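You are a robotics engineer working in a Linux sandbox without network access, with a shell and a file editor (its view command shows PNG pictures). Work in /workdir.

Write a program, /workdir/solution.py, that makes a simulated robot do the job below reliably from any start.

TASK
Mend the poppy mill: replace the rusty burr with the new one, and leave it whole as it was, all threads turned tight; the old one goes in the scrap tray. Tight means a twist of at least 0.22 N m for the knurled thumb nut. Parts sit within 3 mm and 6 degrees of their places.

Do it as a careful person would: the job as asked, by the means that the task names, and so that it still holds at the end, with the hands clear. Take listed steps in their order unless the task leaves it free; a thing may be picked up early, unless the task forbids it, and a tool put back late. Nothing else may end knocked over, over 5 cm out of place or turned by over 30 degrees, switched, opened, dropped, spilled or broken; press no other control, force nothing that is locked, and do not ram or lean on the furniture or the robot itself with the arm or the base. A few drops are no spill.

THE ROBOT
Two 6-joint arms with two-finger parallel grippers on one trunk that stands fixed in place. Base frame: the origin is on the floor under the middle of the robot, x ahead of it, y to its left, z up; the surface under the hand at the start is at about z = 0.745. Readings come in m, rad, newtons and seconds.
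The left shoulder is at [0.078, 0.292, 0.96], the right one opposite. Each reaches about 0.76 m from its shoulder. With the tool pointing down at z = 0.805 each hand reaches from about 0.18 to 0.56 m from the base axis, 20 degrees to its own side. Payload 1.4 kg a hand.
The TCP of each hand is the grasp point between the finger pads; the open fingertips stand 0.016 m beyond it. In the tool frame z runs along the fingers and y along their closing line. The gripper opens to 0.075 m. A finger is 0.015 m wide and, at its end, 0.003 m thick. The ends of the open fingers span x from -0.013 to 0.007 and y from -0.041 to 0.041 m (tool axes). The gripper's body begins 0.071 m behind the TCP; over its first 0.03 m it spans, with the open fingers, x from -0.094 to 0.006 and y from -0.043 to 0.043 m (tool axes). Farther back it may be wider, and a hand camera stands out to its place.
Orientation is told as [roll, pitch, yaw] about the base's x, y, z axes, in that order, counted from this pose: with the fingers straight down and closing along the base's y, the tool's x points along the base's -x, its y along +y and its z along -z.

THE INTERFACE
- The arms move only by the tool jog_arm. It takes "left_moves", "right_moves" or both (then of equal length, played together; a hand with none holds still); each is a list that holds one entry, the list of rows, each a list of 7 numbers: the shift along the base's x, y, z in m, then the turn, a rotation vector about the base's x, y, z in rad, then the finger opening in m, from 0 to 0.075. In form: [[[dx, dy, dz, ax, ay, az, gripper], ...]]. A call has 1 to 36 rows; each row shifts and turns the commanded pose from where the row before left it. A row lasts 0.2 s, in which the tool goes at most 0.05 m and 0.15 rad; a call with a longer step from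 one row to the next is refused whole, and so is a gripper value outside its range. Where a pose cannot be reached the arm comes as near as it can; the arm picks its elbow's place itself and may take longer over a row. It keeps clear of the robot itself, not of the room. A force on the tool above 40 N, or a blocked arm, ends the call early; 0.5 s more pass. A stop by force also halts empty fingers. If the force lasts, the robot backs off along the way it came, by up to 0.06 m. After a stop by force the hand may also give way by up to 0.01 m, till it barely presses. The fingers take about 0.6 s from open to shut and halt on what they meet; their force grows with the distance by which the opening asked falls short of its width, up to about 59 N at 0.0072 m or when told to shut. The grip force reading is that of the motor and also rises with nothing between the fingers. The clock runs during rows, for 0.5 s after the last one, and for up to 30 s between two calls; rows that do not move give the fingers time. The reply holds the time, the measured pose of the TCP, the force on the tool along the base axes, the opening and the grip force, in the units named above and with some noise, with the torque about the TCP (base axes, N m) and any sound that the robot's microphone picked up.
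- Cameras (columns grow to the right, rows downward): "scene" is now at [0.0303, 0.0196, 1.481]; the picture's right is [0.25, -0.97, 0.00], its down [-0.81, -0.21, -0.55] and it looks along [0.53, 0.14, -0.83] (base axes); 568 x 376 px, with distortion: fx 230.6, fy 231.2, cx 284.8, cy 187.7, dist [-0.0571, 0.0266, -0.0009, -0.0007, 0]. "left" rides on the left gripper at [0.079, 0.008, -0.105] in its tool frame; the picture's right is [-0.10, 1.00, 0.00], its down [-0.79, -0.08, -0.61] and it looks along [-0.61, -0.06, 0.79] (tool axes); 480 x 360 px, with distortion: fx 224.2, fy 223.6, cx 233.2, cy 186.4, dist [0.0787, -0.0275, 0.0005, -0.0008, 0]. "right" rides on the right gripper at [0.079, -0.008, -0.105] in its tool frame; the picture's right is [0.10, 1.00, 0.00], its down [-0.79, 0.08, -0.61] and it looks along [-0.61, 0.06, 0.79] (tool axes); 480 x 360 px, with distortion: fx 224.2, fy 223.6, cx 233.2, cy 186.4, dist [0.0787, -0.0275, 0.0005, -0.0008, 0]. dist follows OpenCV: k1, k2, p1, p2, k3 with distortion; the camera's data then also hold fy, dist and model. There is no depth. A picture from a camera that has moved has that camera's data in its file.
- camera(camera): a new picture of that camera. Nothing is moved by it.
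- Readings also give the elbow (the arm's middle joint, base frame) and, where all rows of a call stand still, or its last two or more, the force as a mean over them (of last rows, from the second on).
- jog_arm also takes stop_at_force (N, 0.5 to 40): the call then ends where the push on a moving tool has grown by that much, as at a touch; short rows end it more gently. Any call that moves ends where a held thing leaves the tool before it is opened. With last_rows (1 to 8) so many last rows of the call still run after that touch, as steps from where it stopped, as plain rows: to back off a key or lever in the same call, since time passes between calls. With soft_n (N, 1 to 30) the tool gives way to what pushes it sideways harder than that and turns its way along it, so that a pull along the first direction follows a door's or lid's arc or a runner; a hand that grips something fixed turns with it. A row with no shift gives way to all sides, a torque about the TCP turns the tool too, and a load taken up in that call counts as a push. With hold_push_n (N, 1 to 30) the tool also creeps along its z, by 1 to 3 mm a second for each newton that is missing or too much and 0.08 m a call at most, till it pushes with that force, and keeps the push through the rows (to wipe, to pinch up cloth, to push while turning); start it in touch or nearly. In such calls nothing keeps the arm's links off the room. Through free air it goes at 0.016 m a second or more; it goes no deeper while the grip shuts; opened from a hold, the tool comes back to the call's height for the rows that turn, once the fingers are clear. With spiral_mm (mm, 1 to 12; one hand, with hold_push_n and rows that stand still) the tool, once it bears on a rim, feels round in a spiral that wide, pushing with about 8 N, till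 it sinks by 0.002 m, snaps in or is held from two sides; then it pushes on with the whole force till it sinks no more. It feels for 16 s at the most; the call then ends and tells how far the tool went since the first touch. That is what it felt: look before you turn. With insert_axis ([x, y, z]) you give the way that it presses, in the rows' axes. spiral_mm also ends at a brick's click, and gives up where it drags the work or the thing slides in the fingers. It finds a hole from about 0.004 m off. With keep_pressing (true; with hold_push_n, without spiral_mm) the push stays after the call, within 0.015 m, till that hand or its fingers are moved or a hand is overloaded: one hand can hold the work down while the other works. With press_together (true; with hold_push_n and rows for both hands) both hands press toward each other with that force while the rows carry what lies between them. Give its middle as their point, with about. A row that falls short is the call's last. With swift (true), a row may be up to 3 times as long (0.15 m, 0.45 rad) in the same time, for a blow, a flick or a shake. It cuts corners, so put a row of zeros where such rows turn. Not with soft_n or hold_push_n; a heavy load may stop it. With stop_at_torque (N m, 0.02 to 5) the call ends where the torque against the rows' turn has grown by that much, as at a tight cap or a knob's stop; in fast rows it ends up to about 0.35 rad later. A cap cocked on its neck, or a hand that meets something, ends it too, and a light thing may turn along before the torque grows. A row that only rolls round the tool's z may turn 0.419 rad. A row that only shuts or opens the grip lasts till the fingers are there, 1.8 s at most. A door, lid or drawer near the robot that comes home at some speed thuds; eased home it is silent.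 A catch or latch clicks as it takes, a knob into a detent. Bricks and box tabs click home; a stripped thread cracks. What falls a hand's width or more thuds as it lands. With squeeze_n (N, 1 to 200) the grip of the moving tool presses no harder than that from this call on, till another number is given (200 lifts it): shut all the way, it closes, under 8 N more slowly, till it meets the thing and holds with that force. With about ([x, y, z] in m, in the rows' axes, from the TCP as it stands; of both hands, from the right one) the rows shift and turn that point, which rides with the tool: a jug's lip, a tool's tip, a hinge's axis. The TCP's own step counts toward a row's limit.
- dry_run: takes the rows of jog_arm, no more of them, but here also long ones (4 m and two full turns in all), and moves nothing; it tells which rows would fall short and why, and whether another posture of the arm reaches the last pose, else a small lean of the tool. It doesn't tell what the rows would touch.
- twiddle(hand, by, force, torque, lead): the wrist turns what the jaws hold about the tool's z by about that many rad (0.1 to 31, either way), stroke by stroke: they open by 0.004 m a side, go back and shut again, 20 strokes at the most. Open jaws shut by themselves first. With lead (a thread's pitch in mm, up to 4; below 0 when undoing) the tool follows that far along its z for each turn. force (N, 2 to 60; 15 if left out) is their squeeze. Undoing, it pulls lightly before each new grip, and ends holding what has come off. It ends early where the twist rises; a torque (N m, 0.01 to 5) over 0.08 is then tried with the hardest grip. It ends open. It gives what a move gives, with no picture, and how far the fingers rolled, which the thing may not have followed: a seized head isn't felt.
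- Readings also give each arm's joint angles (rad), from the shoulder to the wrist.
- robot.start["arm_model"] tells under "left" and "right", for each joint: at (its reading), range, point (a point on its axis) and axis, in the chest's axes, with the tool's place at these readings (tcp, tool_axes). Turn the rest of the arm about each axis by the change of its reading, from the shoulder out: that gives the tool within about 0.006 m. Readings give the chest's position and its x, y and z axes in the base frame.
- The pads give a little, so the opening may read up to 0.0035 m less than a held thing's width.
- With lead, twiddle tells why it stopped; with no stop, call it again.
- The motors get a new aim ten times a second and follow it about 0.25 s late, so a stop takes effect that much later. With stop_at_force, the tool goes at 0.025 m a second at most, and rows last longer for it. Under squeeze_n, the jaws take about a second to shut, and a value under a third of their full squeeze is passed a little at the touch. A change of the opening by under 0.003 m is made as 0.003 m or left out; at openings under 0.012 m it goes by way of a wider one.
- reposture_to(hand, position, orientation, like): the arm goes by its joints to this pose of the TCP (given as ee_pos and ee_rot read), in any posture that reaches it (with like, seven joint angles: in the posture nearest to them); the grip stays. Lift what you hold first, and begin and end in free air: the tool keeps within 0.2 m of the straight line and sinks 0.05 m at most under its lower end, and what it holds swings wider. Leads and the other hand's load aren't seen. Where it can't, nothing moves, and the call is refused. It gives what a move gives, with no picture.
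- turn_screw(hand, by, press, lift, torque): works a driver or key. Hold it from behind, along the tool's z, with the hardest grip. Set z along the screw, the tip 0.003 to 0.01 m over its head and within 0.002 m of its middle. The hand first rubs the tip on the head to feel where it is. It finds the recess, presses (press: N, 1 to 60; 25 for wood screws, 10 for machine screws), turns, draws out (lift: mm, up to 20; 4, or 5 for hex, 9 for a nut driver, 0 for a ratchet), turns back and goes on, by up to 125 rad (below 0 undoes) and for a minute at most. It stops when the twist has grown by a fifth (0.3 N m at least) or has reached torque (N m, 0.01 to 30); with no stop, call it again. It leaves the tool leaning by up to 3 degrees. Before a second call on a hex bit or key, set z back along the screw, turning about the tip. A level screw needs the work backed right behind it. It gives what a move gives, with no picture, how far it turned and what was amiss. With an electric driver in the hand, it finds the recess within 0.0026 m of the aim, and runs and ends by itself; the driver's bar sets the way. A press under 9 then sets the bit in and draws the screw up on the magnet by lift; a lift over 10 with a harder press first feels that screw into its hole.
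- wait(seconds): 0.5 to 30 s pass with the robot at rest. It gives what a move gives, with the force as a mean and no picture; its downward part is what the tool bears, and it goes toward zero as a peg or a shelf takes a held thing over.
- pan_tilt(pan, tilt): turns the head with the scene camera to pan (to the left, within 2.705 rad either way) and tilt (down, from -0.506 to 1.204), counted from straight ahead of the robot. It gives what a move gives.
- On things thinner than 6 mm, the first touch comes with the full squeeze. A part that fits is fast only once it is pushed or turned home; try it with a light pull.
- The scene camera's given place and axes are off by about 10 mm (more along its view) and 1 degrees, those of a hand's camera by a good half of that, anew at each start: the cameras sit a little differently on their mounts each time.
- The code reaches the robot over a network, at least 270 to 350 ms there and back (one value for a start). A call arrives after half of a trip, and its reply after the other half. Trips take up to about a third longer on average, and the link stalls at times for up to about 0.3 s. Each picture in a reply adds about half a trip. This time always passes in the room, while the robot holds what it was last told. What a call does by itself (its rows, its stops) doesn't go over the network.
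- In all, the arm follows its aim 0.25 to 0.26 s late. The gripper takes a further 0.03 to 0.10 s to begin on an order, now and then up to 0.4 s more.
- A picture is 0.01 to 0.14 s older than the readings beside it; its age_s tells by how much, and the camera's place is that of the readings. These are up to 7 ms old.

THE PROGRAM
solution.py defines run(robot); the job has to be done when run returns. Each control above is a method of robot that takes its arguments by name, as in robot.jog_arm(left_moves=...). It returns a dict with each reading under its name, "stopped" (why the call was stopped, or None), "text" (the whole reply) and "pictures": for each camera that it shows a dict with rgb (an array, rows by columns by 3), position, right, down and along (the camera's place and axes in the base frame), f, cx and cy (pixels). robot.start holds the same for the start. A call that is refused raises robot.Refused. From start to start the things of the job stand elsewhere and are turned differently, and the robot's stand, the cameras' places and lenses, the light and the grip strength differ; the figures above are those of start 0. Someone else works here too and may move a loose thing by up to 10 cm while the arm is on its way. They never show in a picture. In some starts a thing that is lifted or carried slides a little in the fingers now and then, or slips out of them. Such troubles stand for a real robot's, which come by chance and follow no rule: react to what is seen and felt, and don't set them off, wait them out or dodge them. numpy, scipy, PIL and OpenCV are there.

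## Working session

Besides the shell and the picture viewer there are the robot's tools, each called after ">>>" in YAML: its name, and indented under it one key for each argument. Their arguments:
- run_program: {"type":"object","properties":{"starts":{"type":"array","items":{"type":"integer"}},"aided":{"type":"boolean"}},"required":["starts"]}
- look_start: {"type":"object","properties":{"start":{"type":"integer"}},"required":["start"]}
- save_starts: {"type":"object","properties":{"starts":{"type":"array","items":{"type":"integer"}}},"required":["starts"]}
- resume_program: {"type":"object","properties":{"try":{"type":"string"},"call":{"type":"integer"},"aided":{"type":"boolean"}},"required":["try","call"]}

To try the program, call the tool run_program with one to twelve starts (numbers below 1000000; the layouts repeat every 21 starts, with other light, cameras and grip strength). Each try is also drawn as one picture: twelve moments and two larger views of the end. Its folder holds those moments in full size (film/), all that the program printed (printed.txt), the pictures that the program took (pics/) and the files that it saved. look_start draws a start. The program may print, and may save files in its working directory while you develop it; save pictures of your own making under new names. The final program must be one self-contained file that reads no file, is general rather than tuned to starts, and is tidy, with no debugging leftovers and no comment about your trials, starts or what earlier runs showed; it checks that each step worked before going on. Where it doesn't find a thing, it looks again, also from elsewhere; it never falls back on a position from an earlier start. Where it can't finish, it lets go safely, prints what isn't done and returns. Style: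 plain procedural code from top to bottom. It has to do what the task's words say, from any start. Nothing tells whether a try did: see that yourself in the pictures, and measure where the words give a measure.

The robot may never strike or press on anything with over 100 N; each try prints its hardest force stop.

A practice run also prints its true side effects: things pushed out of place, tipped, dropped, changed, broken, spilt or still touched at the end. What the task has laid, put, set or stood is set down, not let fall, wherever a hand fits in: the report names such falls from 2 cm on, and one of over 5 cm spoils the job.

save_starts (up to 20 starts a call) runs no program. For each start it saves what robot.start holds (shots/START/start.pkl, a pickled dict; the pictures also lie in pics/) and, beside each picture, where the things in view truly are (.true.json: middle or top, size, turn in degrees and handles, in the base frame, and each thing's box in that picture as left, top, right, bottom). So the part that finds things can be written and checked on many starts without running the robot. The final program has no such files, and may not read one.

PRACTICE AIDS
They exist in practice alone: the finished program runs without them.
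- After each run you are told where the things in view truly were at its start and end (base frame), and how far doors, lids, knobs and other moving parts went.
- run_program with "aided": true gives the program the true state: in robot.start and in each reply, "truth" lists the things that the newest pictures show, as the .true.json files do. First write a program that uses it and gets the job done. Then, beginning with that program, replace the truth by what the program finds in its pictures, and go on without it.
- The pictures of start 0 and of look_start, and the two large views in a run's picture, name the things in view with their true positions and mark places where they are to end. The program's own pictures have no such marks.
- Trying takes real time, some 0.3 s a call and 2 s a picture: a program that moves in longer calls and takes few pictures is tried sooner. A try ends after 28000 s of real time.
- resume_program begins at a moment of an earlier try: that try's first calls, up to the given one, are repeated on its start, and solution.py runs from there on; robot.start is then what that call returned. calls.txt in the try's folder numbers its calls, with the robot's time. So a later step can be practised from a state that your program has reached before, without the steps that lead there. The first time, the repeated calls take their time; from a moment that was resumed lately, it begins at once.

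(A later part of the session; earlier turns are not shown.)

```bash
cd /workdir && for s in 0 2 9 17 7; do echo "== $s"; awk '/> roll_over/{f=1} f' runs/046_start$s/log.txt | grep -v "^[0-9]* [0-9]* > rock" | awk '/> reach_down/{g=1} g' | grep -v snap | head -n 32 | cut -c1-130; done
```

```text
== 0
140 289 > reach_down left [338. 321. 10.] 0.002
141 290 drive p=[-114. 164.8 15.6] yaw=89 w=39.5 miss [0.3 0.3 0.1] 
141 290 nudge miss [0.3 0.3 0.1]
142 291 creep [0. 23. 0. 0. 0. 0.] p=[-117.5 165.9 11.8] yaw=89 w=39.5
143 292 creep [0. 6. 0. 0. 0. 0.] p=[-117.5 166.3 11.4] yaw=89 w=39.5
144 294 fingers 0.0 p=[-117.8 166.3 11.5] yaw=89 w=16.5
144 294 grasp True w=16.5
145 295 drive p=[-119.4 165.5 34.7] yaw=90 w=16.5 miss [-0.8 0.1 -0.8] z=23.1 
146 300 drive p=[-118.6 167.2 35.] yaw=89 w=16.5 miss [0.1 1.8 -0.5] z=34.2 
147 302 drive push 2.5 p=[-117.4 166.6 17.3] yaw=89 w=16.5 miss [1.3 1.2 9.3] z=16.7 F=14.3
148 303 drive push 5 p=[-118.2 167.5 18.1] yaw=89 w=16.5 miss [-0.8 1. 0.7] z=17.4 F=6.0
149 304 fingers 0.0 p=[-118. 167.4 19.1] yaw=89 w=16.5
150 306 fingers 0.04 p=[-117.4 167.4 19.2] yaw=89 w=39.5
151 310 drive p=[-119.3 162.5 21.4] yaw=89 w=39.5 miss [-1.1 -0. -0.6] 
151 310 > reach_down left [338. 318. 12.] 0.002
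152 312 drive p=[-114.7 161.8 16.4] yaw=89 w=39.5 miss [-0.8 0.2 -0.6] 
152 312 nudge miss [-0.8 0.2 -0.6]
153 313 creep [0. 20. 0. 0. 0. 0.] p=[-117.4 162.5 13.5] yaw=89 w=39.5
154 314 creep [0. 7. 0. 0. 0. 0.] p=[-118.7 163. 11.8] yaw=89 w=39.5
155 315 fingers 0.0 p=[-118.7 163.1 12.] yaw=89 w=0.0
156 317 fingers 0.04 p=[-118.7 163.1 12.] yaw=89 w=40.0
156 317 grasp False w=40.0
156 317 EXC Trouble('the cap cannot be turned over')
Traceback (most recent call last):
  File "/workdir/exp_cap.py", line 36, in main
  File "/workdir/hooks.py", line 28, in g
    try: out=fn(*a,**k)
             ~~^^^^^^^^
  File "/tmp/sol_10102.py", line 1555, in roll_over
    raise Trouble(f"the {part.name} cannot be turned over")
sol.Trouble: the cap cannot be turned over
== 2
141 294 > reach_down left [324. 440. 10.] 0.002
142 295 drive p=[-7. 286.5 16.1] yaw=113 w=39.8 miss [3.3 1.1 0.6] 
143 296 creep [0. 0. 0. 14. -0. 0.] p=[-8.5 286.5 16.5] yaw=113 w=39.8
144 297 creep [0. 0. 0. 8. -0. 0.] p=[-9.3 286.3 16.7] yaw=114 w=39.8
145 298 creep [0. 4. 0. 0. -0. 0.] p=[-9.2 286.3 16.4] yaw=113 w=39.8
145 298 nudge miss [1.1 0.8 0.9]
146 299 creep [0. 25. 0. 0. 0. 0.] p=[-12.3 285.6 12.1] yaw=113 w=39.8
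147 300 creep [0. 7. 0. 0. 0. 0.] p=[-13.8 285.6 10.6] yaw=114 w=39.8
148 301 fingers 0.0 p=[-13.7 284.8 10.5] yaw=113 w=16.6
148 301 grasp True w=16.6
149 303 drive p=[-12.9 284.8 34.4] yaw=113 w=16.6 miss [1.5 0.2 -1.1] z=23.8 
150 307 drive p=[-10.9 285. 35.8] yaw=113 w=16.6 miss [3.6 0.4 0.3] z=34.2 
151 310 drive push 2.5 p=[-11.9 283.9 19.6] yaw=113 w=16.6 miss [2.5 -0.6 11.6] z=18.3 F=12.3
152 311 drive push 5 p=[-11.5 283.1 20.4] yaw=113 w=16.6 miss [0.4 -0.9 0.7] z=19.0 F=6.3
153 312 fingers 0.0 p=[-10.9 282.5 21.3] yaw=113 w=16.6
154 313 fingers 0.04 p=[-11.1 281.9 22.] yaw=113 w=39.8
155 317 drive p=[-10. 277.9 21.2] yaw=113 w=39.8 miss [-0.5 -0.6 -0.8] 
155 317 > reach_down left [329. 434. 12.] 0.002
156 319 drive p=[-6.9 280.3 17.5] yaw=114 w=39.8 miss [-1.5 1.1 0.5] 
157 320 creep [0. 0. 0. -6. -8. 0.] p=[-6.2 280.3 17.4] yaw=114 w=39.8
157 320 nudge miss [-0.7 1.1 0.4]
158 321 creep [0. 22. 0. 0. 0. 0.] p=[-9. 279.3 13.7] yaw=114 w=39.8
159 322 creep [0. 7. 0. 0. 0. 0.] p=[-9.4 279. 12.4] yaw=114 w=39.8
160 323 fingers 0.0 p=[-9.5 279.2 12.6] yaw=114 w=0.0
161 325 fingers 0.04 p=[-9.6 279.3 12.6] yaw=114 w=40.0
161 325 grasp False w=40.0
161 325 EXC Trouble('the cap cannot be turned over')
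Traceback (most recent call last):
  File "/workdir/exp_cap.py", line 36, in main
  File "/workdir/hooks.py", line 28, in g
    try: out=fn(*a,**k)
== 9
165 332 > reach_down left [342. 78. 10.] 0.002
166 333 drive p=[-118.5 38.7 15.8] yaw=-133 w=40.5 miss [-0.2 -0.7 0.3] 
166 333 nudge miss [-0.2 -0.7 0.3]
167 334 creep [0. 16. 0. 0. 0. 0.] p=[-118.8 38.5 15.3] yaw=-133 w=40.5
168 336 creep [0. 14. 0. 0. 0. 0.] p=[-121.8 39.4 10.9] yaw=-134 w=40.5
169 337 fingers 0.0 p=[-120.4 38.2 10.9] yaw=-134 w=16.5
169 337 grasp True w=16.5
170 339 drive p=[-122.2 41.2 34.5] yaw=-133 w=16.5 miss [-1.1 0.5 -1.] z=23.6 
171 343 drive p=[-121. 39.7 35.6] yaw=-133 w=16.5 miss [-0. -1.1 0.1] z=35.4 
172 346 drive push 2.5 p=[-119.4 37.9 20.] yaw=-133 w=16.5 miss [1.6 -2.9 12.] z=19.8 F=13.6
173 347 drive push 5 p=[-120.2 38.1 20.3] yaw=-133 w=16.5 miss [-0.7 0.2 0.3] z=20.1 F=7.1
174 348 fingers 0.0 p=[-119.6 37.4 21.5] yaw=-133 w=16.5
175 349 fingers 0.04 p=[-119.5 37.3 21.7] yaw=-134 w=39.4
176 353 drive p=[-116.3 42.1 21.8] yaw=-133 w=39.4 miss [0.4 0.3 -0.1] 
176 353 > reach_down left [346. 79. 12.] 0.002
177 355 drive p=[-114.5 40.3 17.6] yaw=-133 w=39.4 miss [-0.4 -0.1 0.6] 
177 355 nudge miss [-0.4 -0.1 0.6]
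178 356 creep [0. 17. 0. 0. 0. 0.] p=[-115.7 41.4 14.8] yaw=-133 w=39.4
179 357 creep [0. 8. 0. 0. 0. 0.] p=[-117.6 42.2 11.6] yaw=-133 w=39.4
180 358 fingers 0.0 p=[-117.5 42.3 10.9] yaw=-133 w=0.0
181 359 fingers 0.04 p=[-117.4 42.4 11.] yaw=-133 w=40.0
181 359 grasp False w=40.0
181 359 EXC Trouble('the cap cannot be turned over')
Traceback (most recent call last):
  File "/workdir/exp_cap.py", line 36, in main
  File "/workdir/hooks.py", line 28, in g
    try: out=fn(*a,**k)
             ~~^^^^^^^^
  File "/tmp/sol_10126.py", line 1555, in roll_over
    raise Trouble(f"the {part.name} cannot be turned over")
sol.Trouble: the cap cannot be turned over
== 17
178 349 > reach_down left [320. 240. 10.] 0.002
179 350 drive p=[-198.6 76.7 15.5] yaw=82 w=39.4 miss [0. 0.7 0.] 
179 350 nudge miss [0. 0.7 0.]
180 352 creep [0. 19. 0. 0. 0. 0.] p=[-201.4 78.5 11.9] yaw=82 w=39.4
181 353 creep [0. 5. 0. 0. 0. 0.] p=[-201.4 79. 11.9] yaw=82 w=39.4
182 354 creep [0. 5. 0. 0. 0. 0.] p=[-202.6 79.8 10.2] yaw=82 w=39.4
183 355 fingers 0.0 p=[-202.2 79.9 10.1] yaw=82 w=16.3
183 355 grasp True w=16.3
184 357 drive p=[-202.5 77.6 35.5] yaw=82 w=16.3 miss [-0.4 -0.3 -0.] z=25.3 
185 362 drive p=[-201.7 78.9 34.5] yaw=82 w=16.3 miss [0.5 1. -1.] z=35.0 
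186 364 drive push 2.5 p=[-201.3 78.8 17.8] yaw=82 w=16.3 miss [0.8 0.9 9.8] z=18.5 F=13.3
187 365 drive push 5 p=[-202.3 79.1 17.4] yaw=82 w=16.3 miss [-1. 0.3 -0.4] z=18.0 F=6.5
188 366 fingers 0.0 p=[-202.2 78. 18.6] yaw=82 w=16.3
189 367 fingers 0.04 p=[-202.5 78. 18.9] yaw=82 w=40.5
190 372 drive p=[-204.2 75. 22.4] yaw=82 w=40.5 miss [-1.2 0.9 0.4] 
190 372 > reach_down left [319. 236. 12.] 0.002
191 373 drive p=[-200.1 72.4 16.4] yaw=82 w=40.5 miss [-0.5 0. -0.6] 
191 373 nudge miss [-0.5 0. -0.6]
192 374 creep [0. 17. 0. 0. 0. 0.] p=[-201.8 73.3 13.6] yaw=82 w=40.5
193 376 creep [0. 6. 0. 0. 0. 0.] p=[-202.1 73.9 13.1] yaw=82 w=40.5
194 377 creep [0. 4. 0. 0. 0. 0.] p=[-202.7 74.6 12.3] yaw=82 w=40.5
195 378 fingers 0.0 p=[-202.6 74.4 12.2] yaw=82 w=0.0
196 379 fingers 0.04 p=[-202.6 74.4 12.2] yaw=82 w=39.9
196 379 grasp False w=39.9
196 379 EXC Trouble('the cap cannot be turned over')
Traceback (most recent call last):
  File "/workdir/exp_cap.py", line 36, in main
  File "/workdir/hooks.py", line 28, in g
    try: out=fn(*a,**k)
             ~~^^^^^^^^
  File "/tmp/sol_10112.py", line 1555, in roll_over
== 7
140 300 > reach_down left [320. 298. 10.] 0.002
141 302 drive p=[-59.9 207.7 15.5] yaw=70 w=40.3 miss [0.6 0.3 0.] 
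141 302 nudge miss [0.6 0.3 0.]
142 303 creep [0. 21. 0. 0. 0. 0.] p=[-62.8 208.2 12.3] yaw=70 w=40.3
143 304 creep [0. 8. 0. 0. 0. 0.] p=[-63.6 209. 10.9] yaw=70 w=40.3
144 305 fingers 0.0 p=[-63.5 208.9 11.] yaw=70 w=16.4
144 305 grasp True w=16.4
145 307 drive p=[-65.7 209.2 34.9] yaw=70 w=16.4 miss [-1.2 0.3 -0.6] z=23.9 
146 312 drive p=[-62.9 210.1 36.1] yaw=70 w=16.4 miss [1.5 1.1 0.6] z=34.7 
147 314 drive push 2.5 p=[-63.5 209.8 18.] yaw=70 w=16.4 miss [0.9 0.8 10.] z=16.8 F=10.9
148 315 drive push 5 p=[-63.9 210.3 18.1] yaw=70 w=16.4 miss [-0.4 0.5 0.1] z=16.9 F=5.8
149 316 fingers 0.0 p=[-63.4 209.3 18.9] yaw=70 w=16.4
150 318 fingers 0.04 p=[-63.7 209.2 19.3] yaw=70 w=40.3
151 322 drive p=[-68.2 206.2 20.4] yaw=70 w=40.3 miss [-2.6 0.6 -1.6] 
151 322 > reach_down left [319. 295. 12.] 0.002
152 323 drive p=[-61.5 204.2 16.8] yaw=70 w=40.3 miss [0.2 0.2 -0.2] 
152 323 nudge miss [0.2 0.2 -0.2]
153 324 creep [0. 20. 0. 0. 0. 0.] p=[-64. 205.5 13.6] yaw=70 w=40.3
154 326 creep [0. 7. 0. 0. 0. 0.] p=[-64.4 205.8 12.5] yaw=70 w=40.3
155 327 fingers 0.0 p=[-64.6 206.3 12.4] yaw=70 w=16.4
155 327 grasp True w=16.4
156 328 drive p=[-66.8 206. 35.7] yaw=70 w=16.4 miss [-1.2 0.4 -1.3] z=23.3 
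157 333 drive p=[-64.2 206.9 37.1] yaw=70 w=16.4 miss [1.4 1.3 0.1] z=30.6 
158 335 drive push 2.5 p=[-65.8 206.2 10.3] yaw=70 w=16.4 miss [-0.2 0.6 0.8] z=3.8 F=5.6
159 336 drive push 5 p=[-65.9 206.2 10.] yaw=70 w=16.4 miss [-0.1 -0. -0.3] z=3.5 F=3.9
160 337 fingers 0.0 p=[-65.5 205.1 10.9] yaw=70 w=16.4
161 339 fingers 0.04 p=[-65.5 205.1 10.9] yaw=70 w=40.3
162 341 drive p=[-64.9 204.8 49.9] yaw=70 w=40.3 miss [0.6 -0.3 -1.] 
162 341 > find_on_table left cap
163 341 table True share=0.61 n=46 d=[3.4 -1.8 0.9][-0.1 -0. -0.2] sweep=0.79 | cap [-63.3 204.6 8.] yaw=-117.5 ERR=[-5.3 -0.4 -1.
164 345 drive p=[-69.2 213.9 60.2] yaw=99 w=75.0 miss [0.9 1. 0.2] 
166 353 drive p=[-61.4 196.1 59.3] yaw=-102 w=75.0 miss [-1.6 1.5 -0.7] 
```

```bash
cd /workdir && grep -h snap runs/046_start{7,104,3}/log.txt | grep -v " up " | cut -c1-120; cat > snapview.py <<'E'
import sys,pickle,glob,numpy as np,cv2,dev
from mont import mont
sol=dev.load()
def load(pat): return [dict(o,run=d) for d in sorted(glob.glob(pat)) for o in pickle.load(open(d+'/snaps.pkl','rb'))]
def true_p(o):
    t=o['truth']; return np.array(t['centre'])-np.r_[o['mill']['centre'][:2],.745]+o['foot']
def crop(o,size=22,scale=4,gain=1.0):
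    v=o['view']; uv=sol.pixels(v,true_p(o)[None])[0].round().astype(int)
    im=cv2.copyMakeBorder(v.rgb[:,:,::-1],60,60,60,60,0)[uv[1]+60-size:uv[1]+60+size,uv[0]+60-size:uv[0]+60+size]
    im=cv2.resize((255*(im/255.)**gain).astype(np.uint8),None,fx=scale,fy=scale,interpolation=cv2.INTER_CUBIC)
    cv2.putText(im,f"{o['run'].split('start')[1]} {o['gaze'][0]} t{o['truth']['tilt']}",(2,12),0,0.45,(0,255,255),1); return im
if __name__=='__main__':
    S=[o for o in load('runs/046_*') if o['truth'] and (o['tag']!='up' or o['run'].endswith('t7'))]
    mont([crop(o,gain=0.7) for o in S],'/tmp/a.png',8)
E
python snapview.py
```

```text
165 345 snap inverted 100 ([0.322, 0.266, 0.754], -8.0, 83) [321. 294.1 0.]
167 353 snap inverted -100 ([0.322, 0.266, 0.754], -8.0, 83) [321. 294.1 0.]
169 357 snap inverted 0 ([0.322, 0.266, 0.754], -8.0, 83) [321. 294.1 0.]
171 361 snap inverted 70 ([0.322, 0.266, 0.754], -8.0, 83) [321. 294.1 0.]
189 396 snap lying 100 ([0.337, 0.273, 0.754], 55.0, 83) [321.3 295. 0.]
191 404 snap lying -100 ([0.337, 0.273, 0.754], 55.0, 83) [321.3 295. 0.]
193 408 snap lying 0 ([0.337, 0.273, 0.754], 55.0, 83) [321.3 295. 0.]
195 412 snap lying 70 ([0.337, 0.273, 0.754], 55.0, 83) [321.3 295. 0.]
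210 446 snap lying 100 ([0.262, 0.226, 0.751], 54.0, 180) [264.6 262.1 0.]
212 453 snap lying -100 ([0.262, 0.226, 0.751], 54.0, 180) [264.6 262.1 0.]
214 458 snap lying 0 ([0.262, 0.226, 0.751], 54.0, 180) [264.6 262.1 0.]
216 461 snap lying 70 ([0.262, 0.226, 0.751], 54.0, 180) [264.6 262.1 0.]
172 362 snap inverted 100 ([0.282, 0.233, 0.754], 151.0, 83) [277.1 234.3 0.]
174 369 snap inverted -100 ([0.282, 0.233, 0.754], 151.0, 83) [277.1 234.3 0.]
176 374 snap inverted 0 ([0.282, 0.233, 0.754], 151.0, 83) [277.1 234.3 0.]
178 378 snap inverted 70 ([0.282, 0.233, 0.754], 151.0, 83) [277.1 234.3 0.]
197 409 snap lying 100 ([0.283, 0.258, 0.756], -122.0, 125) [282.2 235.6 0.]
199 416 snap lying -100 ([0.283, 0.258, 0.756], -122.0, 125) [282.2 235.6 0.]
201 421 snap lying 0 ([0.283, 0.258, 0.756], -122.0, 125) [282.2 235.6 0.]
203 425 snap lying 70 ([0.283, 0.258, 0.756], -122.0, 125) [282.2 235.6 0.]
    lay(sol,r,W.collar,11-k); snap(sol,r,W.collar,'lying',out)
176 344 snap inverted 100 ([0.321, 0.279, 0.754], 0.0, 87) [337.5 292.3 0.]
178 351 snap inverted -100 ([0.321, 0.279, 0.754], 0.0, 87) [337.5 292.3 0.]
180 356 snap inverted 0 ([0.321, 0.279, 0.754], 0.0, 87) [337.5 292.3 0.]
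182 359 snap inverted 70 ([0.321, 0.279, 0.754], 0.0, 87) [337.5 292.3 0.]
    lay(sol,r,W.cap,k+3); snap(sol,r,W.cap,'lying',out)
```

View /tmp/a.png

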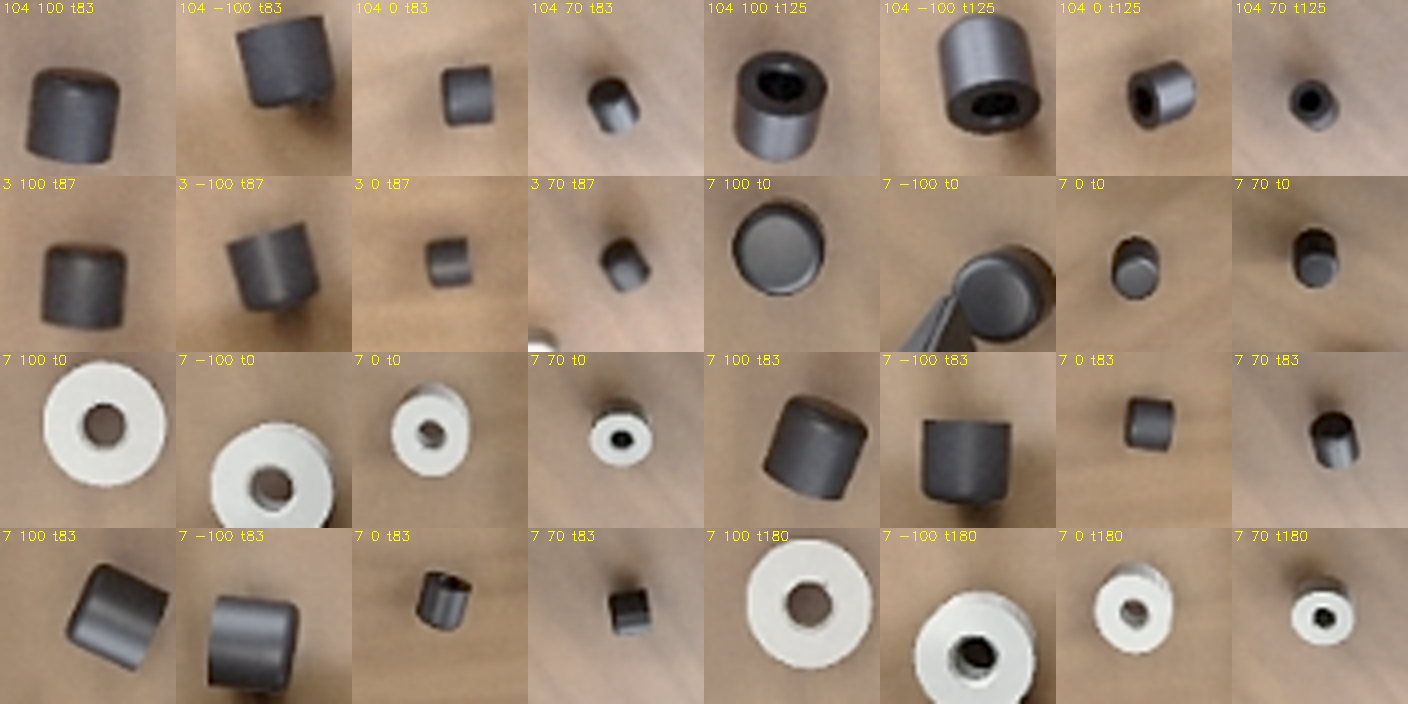

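```bash
cd /workdir && awk '$1>=126 && $1<=152' runs/046_start12/log.txt | grep -v "drive\|creep\|fingers" | cut -c1-170; ls runs/046_start12/pics/*.png | sed 's/.*\///' | tr '\n' ' '
```

```text
126 249 > recover
126 249 > empty_hand left
129 260 > empty_hand right
132 267 > find_mill
133 271 > find_on_table left mill
134 271 mill True share=0.70 n=197 d=[0.2 -0.8 -0.3][0.1 -0.3 -0.3] sweep=0.83 | 
134 271 yaw 0.0 hopper [0. 0. 91.5] yaw=-53.0 ERR=[0. 0. -0.5] true -52,0
134 271 EXC Trouble('the crank cannot be made out')
134 271 EXC Trouble('the crank cannot be made out')
134 PRINT Trouble: the crank cannot be made out.
134 271 > recover
134 271 > empty_hand left
137 282 > empty_hand right
140 290 > find_mill
141 293 > find_on_table left mill
142 293 mill True share=0.67 n=204 d=[-0.1 0. -0.3][-0.1 -0.1 -0.] sweep=0.82 | 
142 293 yaw 0.0 hopper [0. 0. 91.5] yaw=-53.0 ERR=[0. 0. -0.5] true -52,0
142 293 EXC Trouble('the crank cannot be made out')
142 293 EXC Trouble('the crank cannot be made out')
142 PRINT Trouble: the crank cannot be made out.
142 293 > recover
142 293 > empty_hand left
145 304 > empty_hand right
148 312 > find_mill
149 315 > find_on_table left mill
150 315 mill True share=0.69 n=200 d=[0.1 -0.1 -0.2][-0. -0. -0.] sweep=0.83 | 
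150 315 yaw 0.12452893907373602 hopper [0. 0. 91.5] yaw=114.3 ERR=[0. 0. -0.5] true -52,0
150 315 > find_on_axle nut
150 315 on axle True nut [0. 0. 142.5] yaw=-0.3 ERR=[0. 0. 0.5] true 21,0
150 315 > take_off nut
150 315 > pull_off nut
150 315 > grip_on_mill nut
152 320 mill True share=0.86 n=194 d=[0.4 1. 0.1][-0.1 0.1 -0.] sweep=0.85 | 
000_left.png 000_right.png 000_scene.png 005_scene.png 008_left.png 009_left.png 011_left.png 014_left.png 016_left.png 019_left.png 022_left.png 031_left.png 040_left.png 043_left.png 150_left.png 165_left.png 174_left.png 184_left.png 186_left.png 198_left.png 205_left.png 207_left.png 213_left.png 220_left.png 223_left.png 225_left.png 227_left.png 229_left.png 231_left.png 234_left.png 236_left.png 238_left.png 240_left.png 254_left.png 
```

```bash
cd /workdir/runs/046_start12/pics && python /workdir/mont.py /tmp/a.png 3 1.0 008_left.png 011_left.png 014_left.png 150_left.png 165_left.png 186_left.png
```

```text
(no output)
```

View /tmp/a.png

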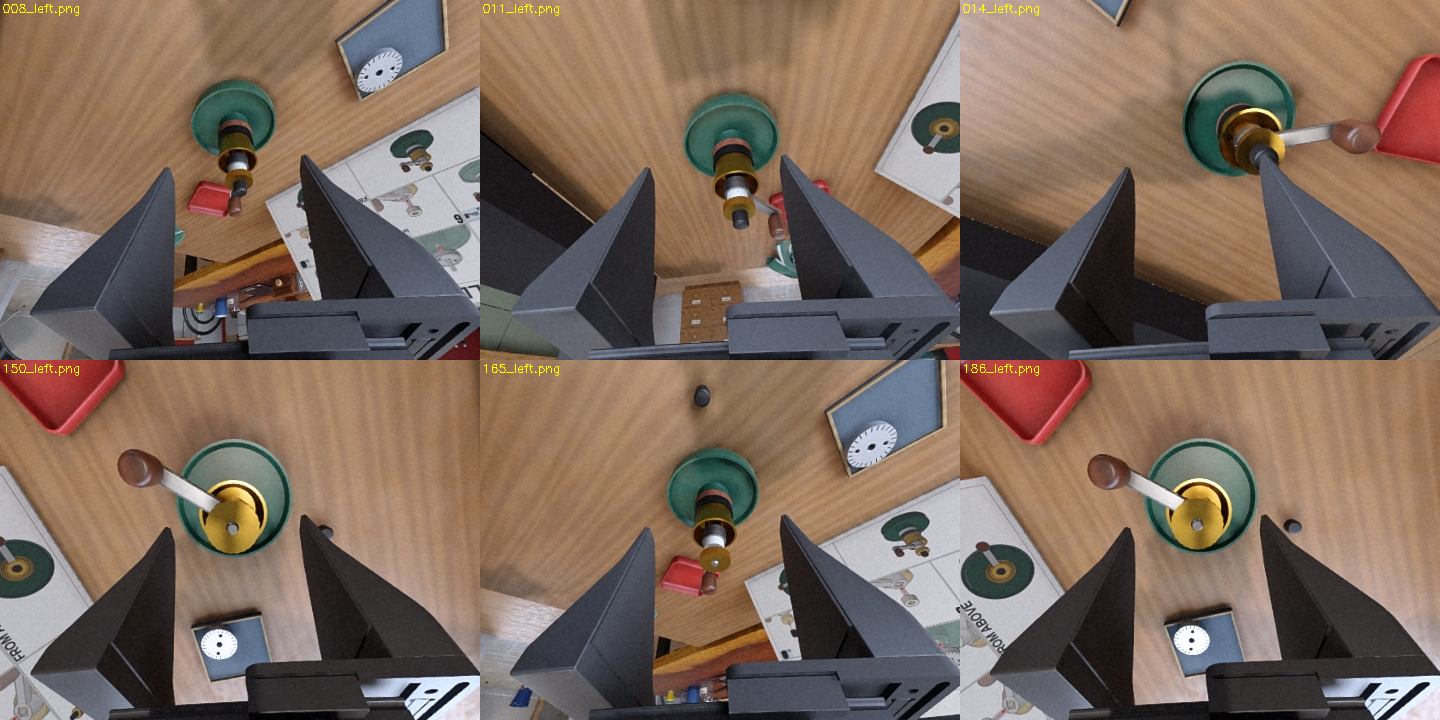

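```bash
cd /workdir && python - <<'E'
from ed import *
rep('TIPPED = 34 * DEG\n','')
rep('WIDE_OPEN = 0.075\n','WIDE_OPEN = 0.075\nLOWEST_GRIP = 0.0105\nLEAN_FORTH, LEAN_BACK = 43 * DEG, -36 * DEG\n')
rep('''def make_thing(name, bands, hue, seat=0, grip=0, width=0, bore=None, marks=None, extras=(), power=2, weight=0):
    """Sizes in mm, weight in N. A band is a cone (low radius, low z, high radius, high z) and an extra is one
    that stands out along the thing's x. The bore is a radius and the z of its mouth. The hue weighs log
    colours to tell the table from the thing."""''','''def make_thing(name, bands, hue, seat=0, grip=0, width=0, bore=None, marks=None, extras=(), power=2, weight=0, tilts=()):
    """Sizes in mm, weight in N. A band is a cone (low radius, low z, high radius, high z) and an extra is one
    that stands out along the thing's x. The bore is a radius and the z of its mouth. The hue weighs log
    colours to tell the table from the thing. Fallen over, it can rest at the tilts, in degrees."""''')
rep('''weight=weight, p=None, R=np.eye(3), doubt=0.0, place="table", holder=None)''','''weight=weight, tilts=np.array(tilts) * DEG, p=None, R=np.eye(3), doubt=0.0, place="table",
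                           holder=None, fallen=False)''')
rep('extras=crank, weight=5.0)','extras=crank, weight=5.0, tilts=[34])')
rep('(5, 12), weight=0.3)','(5, 12), weight=0.3, tilts=[90])')
rep('(4, 14), weight=0.8)','(4, 14), weight=0.8, tilts=[90])')
rep('(2, 0, 0), 143, 12.5, 18)','(2, 0, 0), 143, 12.5, 18, tilts=[85, 125])')
rep('''def cone_points(middle, band, power=2):
    unit = circle(24, power)
    return middle + np.r_[unit * band[0] + band[1] * UP, unit * band[2] + band[3] * UP]
''','''def cone_points(middle, band, power=2):
    unit = circle(24, power)
    return middle + np.r_[unit * band[0] + band[1] * UP, unit * band[2] + band[3] * UP]


def resting(part, spot, yaw, tilt):
    """The pose of a part that lies on the table with its top tilted toward a yaw."""
    R = turn(yaw * UP) @ turn([0, tilt, 0])
    points = cone_points(np.zeros(3), part.bands[0]) @ R.T
    return np.r_[(spot - points.mean(0))[:2], -points[:, 2].min() if tilt else 0.0], R


def is_upright(part):
    return part.R[2, 2] > 0.95
''')
rep('''        if level == 0 or r0 > thing.bands[level - 1, 2] + MM or z0 > thing.bands[level - 1, 3] + MM:
            pieces.append((low[near], tangent[near], level, False))
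        pieces.append((high[~near], tangent[~near], level, False))
''','''        low_rim, high_rim = near == (eye[2] > z0), near != (eye[2] > z1)
        if level == 0 or r0 > thing.bands[level - 1, 2] + MM or z0 > thing.bands[level - 1, 3] + MM:
            pieces.append((low[low_rim], tangent[low_rim], level, False))
        pieces.append((high[high_rim], tangent[high_rim], level, False))
''')
rep('''        if thing.bore is not None and not (thing.bands[level + 1:, 0] > r1 - MM).any():''','''        if open_top and not (thing.bands[level + 1:, 0] > r1 - MM).any():''')
rep('''    if thing.bore is not None:
        pieces.append((circle(12)''','''    if open_top:
        pieces.append((circle(12)''')
rep('''    cover, pieces = np.zeros_like(view.mask), []
''','''    open_top = thing.bore is not None and eye[2] > thing.bore[1]
    cover, pieces = np.zeros_like(view.mask), []
''')
rep('''points * [1, 1, 0] @ R.T, p)''','''(points - thing.bands[0, 1::2].mean() * UP) @ R.T, p)''')
func('sight_tipped','''
def sight_tipped(view, part, reach):
    """Whether a part is seen fallen over, within a reach of where it was. Which end of a part on its side
    is the top cannot be seen, so that end is taken for it which points more the way the top did."""
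    clear = only(view, part)
    doubt = np.diag(np.square([5 * MM, 5 * MM, MM, DEG, DEG, 8 * DEG]))
    upright = altered(part, p=part.p * [1, 1, 0], R=np.eye(3), extras=[])
    score, spot, _ = sweep(clear, upright, reach)
    if score < 0.45:
        return False
    fits = []
    for tilt in part.tilts:
        span = 90 if abs(tilt - np.pi / 2) < 0.2 else 180
        for yaw in yaw_of(part.R) + np.arange(10 - span, span, 20) * DEG:
            p, R = resting(part, spot, yaw, tilt)
            p = sweep(clear, altered(part, p=p, R=R), part.width / 2)[1]
            fits.append((*fit(clear, altered(part, p=p, R=R), doubt), p[2], tilt))
    share, p, R, height, tilt = max(fits, key=lambda result: result[0])
    if share < max(0.62, fit(clear, altered(upright, p=spot), doubt)[0]):
        return False
    part.p, part.R, part.doubt = np.r_[p[:2], height], resting(part, p, yaw_of(R), tilt)[1], 5 * MM
    return True
''')
E
cat > t_tip.py <<'E'
import numpy as np,time,sys
from snapview import *
sol.make_things(); W=sol.world
sol.only=lambda v,t:v
S=[o for o in load(sys.argv[1]) if o['truth']]
fit0=sol.fit; L=[]
def fit(v,t,d):
    o=fit0(v,t,d); L.append((o[0],round(np.degrees(np.arccos(t.R[2,2]))),round(np.degrees(sol.yaw_of(o[2]))))); return o
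sol.fit=fit
for o in S:
    v=o['view']; v=sol.altered(v,rgb=v.rgb.astype(np.float32),logs=np.log(v.rgb.astype(np.float32)+12))
    part=sol.altered(getattr(W,o['part'].name),p=true_p(o)*[1,1,0]+[.006,-.004,0],R=np.eye(3)); L.clear(); t=time.time()
    r=sol.sight_tipped(v,part,0.04)
    best={k:max(x for x in L if x[1]==k) for k in sorted(set(x[1] for x in L))}
    tt=o['truth']['tilt']; ok=r==(20<tt<160)
    if not ok or r or (best and max([b[0] for k,b in best.items() if k])>best[0][0]-0.1): print('OK ' if ok else 'BAD',o['run'][-3:],part.name,o['gaze'][0],'true',tt,'->',r,' '.join(f'{k}:{b[0]:.2f}@{b[2]}' for k,b in best.items()),((part.p+part.R[:,2]*.008-true_p(o))*1000).round(1) if r else '','%.1fs'%(time.time()-t))
print(len(S))
E
OMP_NUM_THREADS=1 python t_tip.py 'runs/046_*'
```

```text
BAD rt0 cap 0 true 0 -> True 0:1.00@0 85:0.87@-24 125:1.00@-30 [0.6 4.7 3.2] 0.7s
BAD rt0 cap 70 true 0 -> True 0:0.96@0 85:0.85@26 125:1.00@42 [-1.1  2.5  3.2] 0.7s
BAD rt0 collar 0 true 0 -> True 0:0.86@0 90:0.86@0 [4.  5.6 6. ] 0.3s
BAD 104 cap -100 true 0 -> True 0:0.86@1 85:0.88@-18 125:0.86@154 [ 4.5 -0.9  1.5] 0.7s
BAD 104 cap 70 true 0 -> True 0:0.83@0 85:0.87@61 125:1.00@41 [3.8 2.9 3.2] 0.7s
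OK  104 collar 0 true 0 -> False 0:0.95@1 90:0.86@-33  0.3s
OK  104 cap 100 true 83 -> True 0:0.67@2 85:0.91@-20 125:0.65@69 [5.2 4.3 0.5] 0.8s
OK  104 cap -100 true 83 -> True 0:0.57@-3 85:0.93@-110 125:0.67@68 [6.1 1.9 0.5] 0.8s
OK  104 cap 0 true 83 -> True 0:0.78@0 85:1.00@74 125:0.98@168 [4.3 6.5 0.5] 0.6s
OK  104 cap 70 true 83 -> True 0:0.87@0 85:1.00@73 125:1.00@67 [6.1 4.7 0.5] 0.6s
OK  104 cap 100 true 125 -> True 0:0.70@-2 85:0.89@-21 125:1.00@74 [4.2 3.8 0.2] 0.7s
OK  104 cap -100 true 125 -> True 0:0.65@0 85:0.80@-21 125:0.98@74 [4.9 0.5 0.2] 0.8s
OK  104 cap 0 true 125 -> True 0:0.57@0 85:0.93@91 125:0.91@-77 [ 4.2  4.2 -1.5] 0.6s
OK  104 cap 70 true 125 -> True 0:0.74@-1 85:1.00@85 125:1.00@73 [ 7.1  5.4 -1.5] 0.6s
OK  t12 cap 100 true 0 -> False 0:0.78@0 85:0.67@-23 125:0.70@166  0.7s
BAD t12 cap 0 true 0 -> True 0:1.00@-1 85:1.00@-41 125:1.00@-41 [ 3.2 -0.3  1.5] 0.6s
BAD t12 cap 70 true 0 -> True 0:0.91@1 85:0.98@19 125:0.98@22 [0.9 0.5 1.5] 0.6s
OK  t12 collar 0 true 0 -> False 0:0.88@0 90:0.82@13  0.3s
OK  t17 cap -100 true 0 -> False 0:0.89@-1 85:0.86@-25 125:0.83@-35  0.8s
BAD t17 cap 70 true 0 -> True 0:0.76@0 85:0.83@-2 125:0.80@83 [2.5 5.5 1.5] 0.6s
BAD t17 collar 0 true 0 -> True 0:0.80@-1 90:0.86@14 [4.1 6.7 6. ] 0.3s
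OK  t17 collar 70 true 0 -> False 0:0.78@0 90:0.73@19  0.3s
OK  rt2 cap -100 true 0 -> False 0:0.85@1 85:0.72@85 125:0.80@-75  0.7s
BAD rt2 cap 0 true 0 -> True 0:0.93@-1 85:0.83@-49 125:0.96@-29 [-5.   0.7  3.2] 0.6s
BAD rt2 cap 70 true 0 -> True 0:0.83@0 85:0.80@-38 125:1.00@49 [-7.  -0.7  3.2] 0.8s
OK  rt2 collar 0 true 0 -> False 0:0.93@0 90:0.86@30  0.3s
BAD rt3 cap 0 true 0 -> True 0:1.00@0 85:0.87@-22 125:1.00@-18 [-1.5  0.9  3.2] 0.6s
BAD rt3 cap 70 true 0 -> True 0:0.85@0 85:0.85@55 125:1.00@50 [-3.2 -3.1  3.2] 0.7s
OK  rt3 cap 100 true 87 -> True 0:0.72@-2 85:1.00@-89 125:0.67@171 [1.4 4.2 0.5] 0.8s
OK  rt3 cap -100 true 87 -> True 0:0.70@-2 85:0.89@-91 125:0.76@96 [ 1.4 -1.1  0.5] 0.9s
OK  rt3 cap 0 true 87 -> True 0:0.63@2 85:1.00@-88 125:0.98@178 [-0.2  2.1  0.5] 0.7s
OK  rt3 cap 70 true 87 -> True 0:0.78@0 85:1.00@89 125:1.00@79 [-2.1  0.4  0.5] 0.6s
BAD rt7 cap 0 true 0 -> True 0:1.00@0 85:0.91@-44 125:1.00@-39 [-1.4 -3.2  3.2] 1.0s
BAD rt7 cap 70 true 0 -> True 0:0.96@-1 85:0.91@34 125:1.00@40 [-1.4 -5.2  3.2] 1.1s
OK  rt7 cap 100 true 83 -> True 0:0.72@0 85:0.98@-107 125:0.67@73 [-4.5  0.4  0.5] 0.8s
OK  rt7 cap -100 true 83 -> True 0:0.54@2 85:0.91@-108 125:0.80@74 [-2.  -3.   0.5] 0.8s
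OK  rt7 cap 0 true 83 -> True 0:0.74@-1 85:1.00@79 125:1.00@168 [-7.   1.9  0.5] 1.0s
OK  rt7 cap 70 true 83 -> True 0:0.89@1 85:1.00@75 125:0.98@72 [-5.   1.5  0.5] 0.6s
OK  rt7 cap 100 true 83 -> True 0:0.70@-1 85:0.98@-22 125:0.76@149 [-5.  -0.7  0.5] 0.8s
OK  rt7 cap -100 true 83 -> True 0:0.65@1 85:0.98@-21 125:0.67@-111 [-2.9 -4.2  0.5] 0.8s
OK  rt7 cap 0 true 83 -> True 0:0.89@1 85:1.00@-19 125:0.93@-15 [-6.9  0.7  0.5] 0.7s
OK  rt7 cap 70 true 83 -> True 0:0.74@4 85:0.91@-21 125:0.95@-103 [-7.1 -3.2  2.2] 0.9s
BAD rt9 cap 0 true 0 -> True 0:1.00@3 85:1.00@-46 125:1.00@-42 [2.3 3.7 1.5] 0.7s
BAD rt9 cap 70 true 0 -> True 0:0.93@0 85:0.89@20 125:1.00@20 [0.4 1.6 3.2] 0.7s
BAD rt9 collar 0 true 0 -> True 0:0.92@-1 90:0.98@-53 [0.7 7.5 6. ] 0.3s
88
```

```bash
cd /workdir && diff -r /tmp/src_v1 src | head -n 150; grep -n "TIPPED\|sight_tipped\|stand_hopper_up\|roll_over\|find_mill\|find_crank" src/*.py mock.py; ls versions; cat solution.py | head
```

```text
diff -r /tmp/src_v1/a_base.py src/a_base.py
47a48,49
> LOWEST_GRIP = 0.0105
> LEAN_FORTH, LEAN_BACK = 43 * DEG, -36 * DEG
62,63c64
< TWIST = 0.40
< TIPPED = 34 * DEG
---
> TWIST = 0.43
128c129
< def make_thing(name, bands, hue, seat=0, grip=0, width=0, bore=None, marks=None, extras=(), power=2, weight=0):
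---
> def make_thing(name, bands, hue, seat=0, grip=0, width=0, bore=None, marks=None, extras=(), power=2, weight=0, tilts=()):
131c132
<     colours to tell the table from the thing."""
---
>     colours to tell the table from the thing. Fallen over, it can rest at the tilts, in degrees."""
135c136,137
<                            weight=weight, p=None, R=np.eye(3), doubt=0.0, place="table", holder=None)
---
>                            weight=weight, tilts=np.array(tilts) * DEG, p=None, R=np.eye(3), doubt=0.0, place="table",
>                            holder=None, fallen=False)
161,164c163,166
<                               68, 25, 57, (4.4, 46.4), crank_marks(), extras=crank, weight=5.0)
<     world.collar = make_thing("collar", [(12, 0, 12, 12)], (0, 0, -4), 116, 12, 24, (5, 12), weight=0.3)
<     world.nut = make_thing("nut", [(17.8, 4, 17.8, 14)], (0, -2, 3), 128, 12, 35, (4, 14), weight=0.8)
<     world.cap = make_thing("cap", [(8.8, 0, 8.4, 15.5)], (2, 0, 0), 143, 12.5, 18)
---
>                               68, 25, 57, (4.4, 46.4), crank_marks(), extras=crank, weight=5.0, tilts=[34])
>     world.collar = make_thing("collar", [(12, 0, 12, 12)], (0, 0, -4), 116, 12, 24, (5, 12), weight=0.3, tilts=[90])
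>     world.nut = make_thing("nut", [(17.8, 4, 17.8, 14)], (0, -2, 3), 128, 12, 35, (4, 14), weight=0.8, tilts=[90])
>     world.cap = make_thing("cap", [(8.8, 0, 8.4, 15.5)], (2, 0, 0), 143, 12.5, 18, tilts=[85, 125])
210a213,223
> 
> 
> def resting(part, spot, yaw, tilt):
>     """The pose of a part that lies on the table with its top tilted toward a yaw."""
>     R = turn(yaw * UP) @ turn([0, tilt, 0])
>     points = cone_points(np.zeros(3), part.bands[0]) @ R.T
>     return np.r_[(spot - points.mean(0))[:2], -points[:, 2].min() if tilt else 0.0], R
> 
> 
> def is_upright(part):
>     return part.R[2, 2] > 0.95
diff -r /tmp/src_v1/b_vision.py src/b_vision.py
110a111
>     open_top = thing.bore is not None and eye[2] > thing.bore[1]
119a121
>         low_rim, high_rim = near == (eye[2] > z0), near != (eye[2] > z1)
121,122c123,124
<             pieces.append((low[near], tangent[near], level, False))
<         pieces.append((high[~near], tangent[~near], level, False))
---
>             pieces.append((low[low_rim], tangent[low_rim], level, False))
>         pieces.append((high[high_rim], tangent[high_rim], level, False))
124c126
<         if thing.bore is not None and not (thing.bands[level + 1:, 0] > r1 - MM).any():
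---
>         if open_top and not (thing.bands[level + 1:, 0] > r1 - MM).any():
128c130
<     if thing.bore is not None:
---
>     if open_top:
131c133
<     edges = trace(view, p + points @ R.T, tangents @ R.T, points * [1, 1, 0] @ R.T, p)
---
>     edges = trace(view, p + points @ R.T, tangents @ R.T, (points - thing.bands[0, 1::2].mean() * UP) @ R.T, p)
354,356c356,359
< def sight_tipped(view, reach):
<     """Whether the hopper is seen tipped over onto its crank, within a reach of where it was."""
<     hopper, clear = world.hopper, only(view, world.hopper)
---
> def sight_tipped(view, part, reach):
>     """Whether a part is seen fallen over, within a reach of where it was. Which end of a part on its side
>     is the top cannot be seen, so that end is taken for it which points more the way the top did."""
>     clear = only(view, part)
358c361,362
<     score, p, _ = sweep(clear, hopper, reach)
---
>     upright = altered(part, p=part.p * [1, 1, 0], R=np.eye(3), extras=[])
>     score, spot, _ = sweep(clear, upright, reach)
362,366c366,373
<     for yaw in np.arange(0, 360, 20) * DEG:
<         tipped = altered(hopper, p=p + hopper.bands[0, 0] * np.sin(TIPPED) * UP, R=turn(yaw * UP) @ turn([0, TIPPED, 0]))
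<         fits.append(fit(clear, altered(tipped, p=sweep(clear, tipped, 0.025)[1]), doubt))
<     share, place, R = max(fits, key=lambda result: result[0])
<     if share < max(0.62, fit(clear, altered(hopper, p=p, extras=[]), doubt)[0]):
---
>     for tilt in part.tilts:
>         span = 90 if abs(tilt - np.pi / 2) < 0.2 else 180
>         for yaw in yaw_of(part.R) + np.arange(10 - span, span, 20) * DEG:
>             p, R = resting(part, spot, yaw, tilt)
>             p = sweep(clear, altered(part, p=p, R=R), part.width / 2)[1]
>             fits.append((*fit(clear, altered(part, p=p, R=R), doubt), p[2], tilt))
>     share, p, R, height, tilt = max(fits, key=lambda result: result[0])
>     if share < max(0.62, fit(clear, altered(upright, p=spot), doubt)[0]):
368c375
<     hopper.p, hopper.R, hopper.doubt = np.r_[place[:2], tipped.p[2]], R, 5 * MM
---
>     part.p, part.R, part.doubt = np.r_[p[:2], height], resting(part, p, yaw_of(R), tilt)[1], 5 * MM
diff -r /tmp/src_v1/d_steps.py src/d_steps.py
518,525c518,525
< def roll_nut_over():
<     """Turn the held nut over on the table, in two quarter turns of the hand. In between it stands
<     on its rim, with an open finger on each side."""
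<     arm, nut = world.left, world.nut
<     forth, back = 39 * DEG, -43 * DEG
<     spot, yaw = first(((spot, yaw) for spot in free_spots(nut, nut.p) for yaw, _ in sideways(arm, spot, [0])
<                        if all(any(attitudes(arm, nut, spot, [(yaw, lean)])) for lean in (back, forth, held_lean(arm)))),
<                       "turn the nut over")
---
> def roll_over(part):
>     """Turn the held nut or cap over on the table, in two quarter turns of the hand. In between it
>     lies on its side, with an open finger to its left and right."""
>     arm = world.left
>     forth, back, level = 39 * DEG, -43 * DEG, 0.0105
>     spot, yaw = first(((spot, yaw) for spot in free_spots(part, part.p) for yaw, _ in sideways(arm, spot, [0])
>                        if all(any(attitudes(arm, part, spot, [(yaw, lean)])) for lean in (back, forth, held_lean(arm)))),
>                       f"turn the {part.name} over")
527,528c527,528
<     grip = nut.p + NUT_GRIP * UP
<     for height, lean in ((nut.width / 2, back), (NUT_GRIP, -forth)):
---
>     grip = part.p + level * UP
>     for height, lean in ((part.width / 2, back), (level, -forth)):
531,532c531,532
<         if not grasp(arm, nut):
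<             raise Trouble("the nut cannot be turned over")
---
>         if not grasp(arm, part):
>             raise Trouble(f"the {part.name} cannot be turned over")
538c538
<         grip = nut.p + (nut.width / 2 + 0.003) * UP - 0.005 * heading(yaw)
---
>         grip = part.p + (part.width / 2 + 0.003) * UP - 0.005 * heading(yaw)
540c540
<     find_on_table(arm, nut)
---
>     find_on_table(arm, part)
556c556
<         roll_nut_over()
---
>         roll_over(part)
src/b_vision.py:356:def sight_tipped(view, part, reach):
src/d_steps.py:33:def find_crank(views):
src/d_steps.py:518:def roll_over(part):
src/d_steps.py:556:        roll_over(part)
src/d_steps.py:637:def find_mill():
src/d_steps.py:643:        find_crank([view])
src/d_steps.py:657:        find_crank([view])
src/d_steps.py:672:        if (part is world.hopper and sight_tipped(view, reach)) or sight(arm, view, part, reach):
src/d_steps.py:679:def stand_hopper_up():
src/d_steps.py:692:        view = find_mill()
src/d_steps.py:696:        if world.hopper.R[2, 2] < np.cos(TIPPED / 2):
src/d_steps.py:697:            stand_hopper_up()
src/d_steps.py:723:    find_crank(calibrate(world.left, world.foot, 0.195, [(0, 10), (-55, 12), (-105, -12), (50, 12), (105, -20)]))
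mock.py:80:                a=W.left; yaw,lean=sol.mill_attitude(part); sol.fetch(part,yaw,lean); sol.thread_on(part,yaw); step[0]='flip'; sol.roll_over(part); step[0]='nut again'
v1.py
import sys
sys.path.insert(0,'/workdir')
import dev
import exp_cap
def run(robot):
    dev.run(robot,main=exp_cap.main)
```

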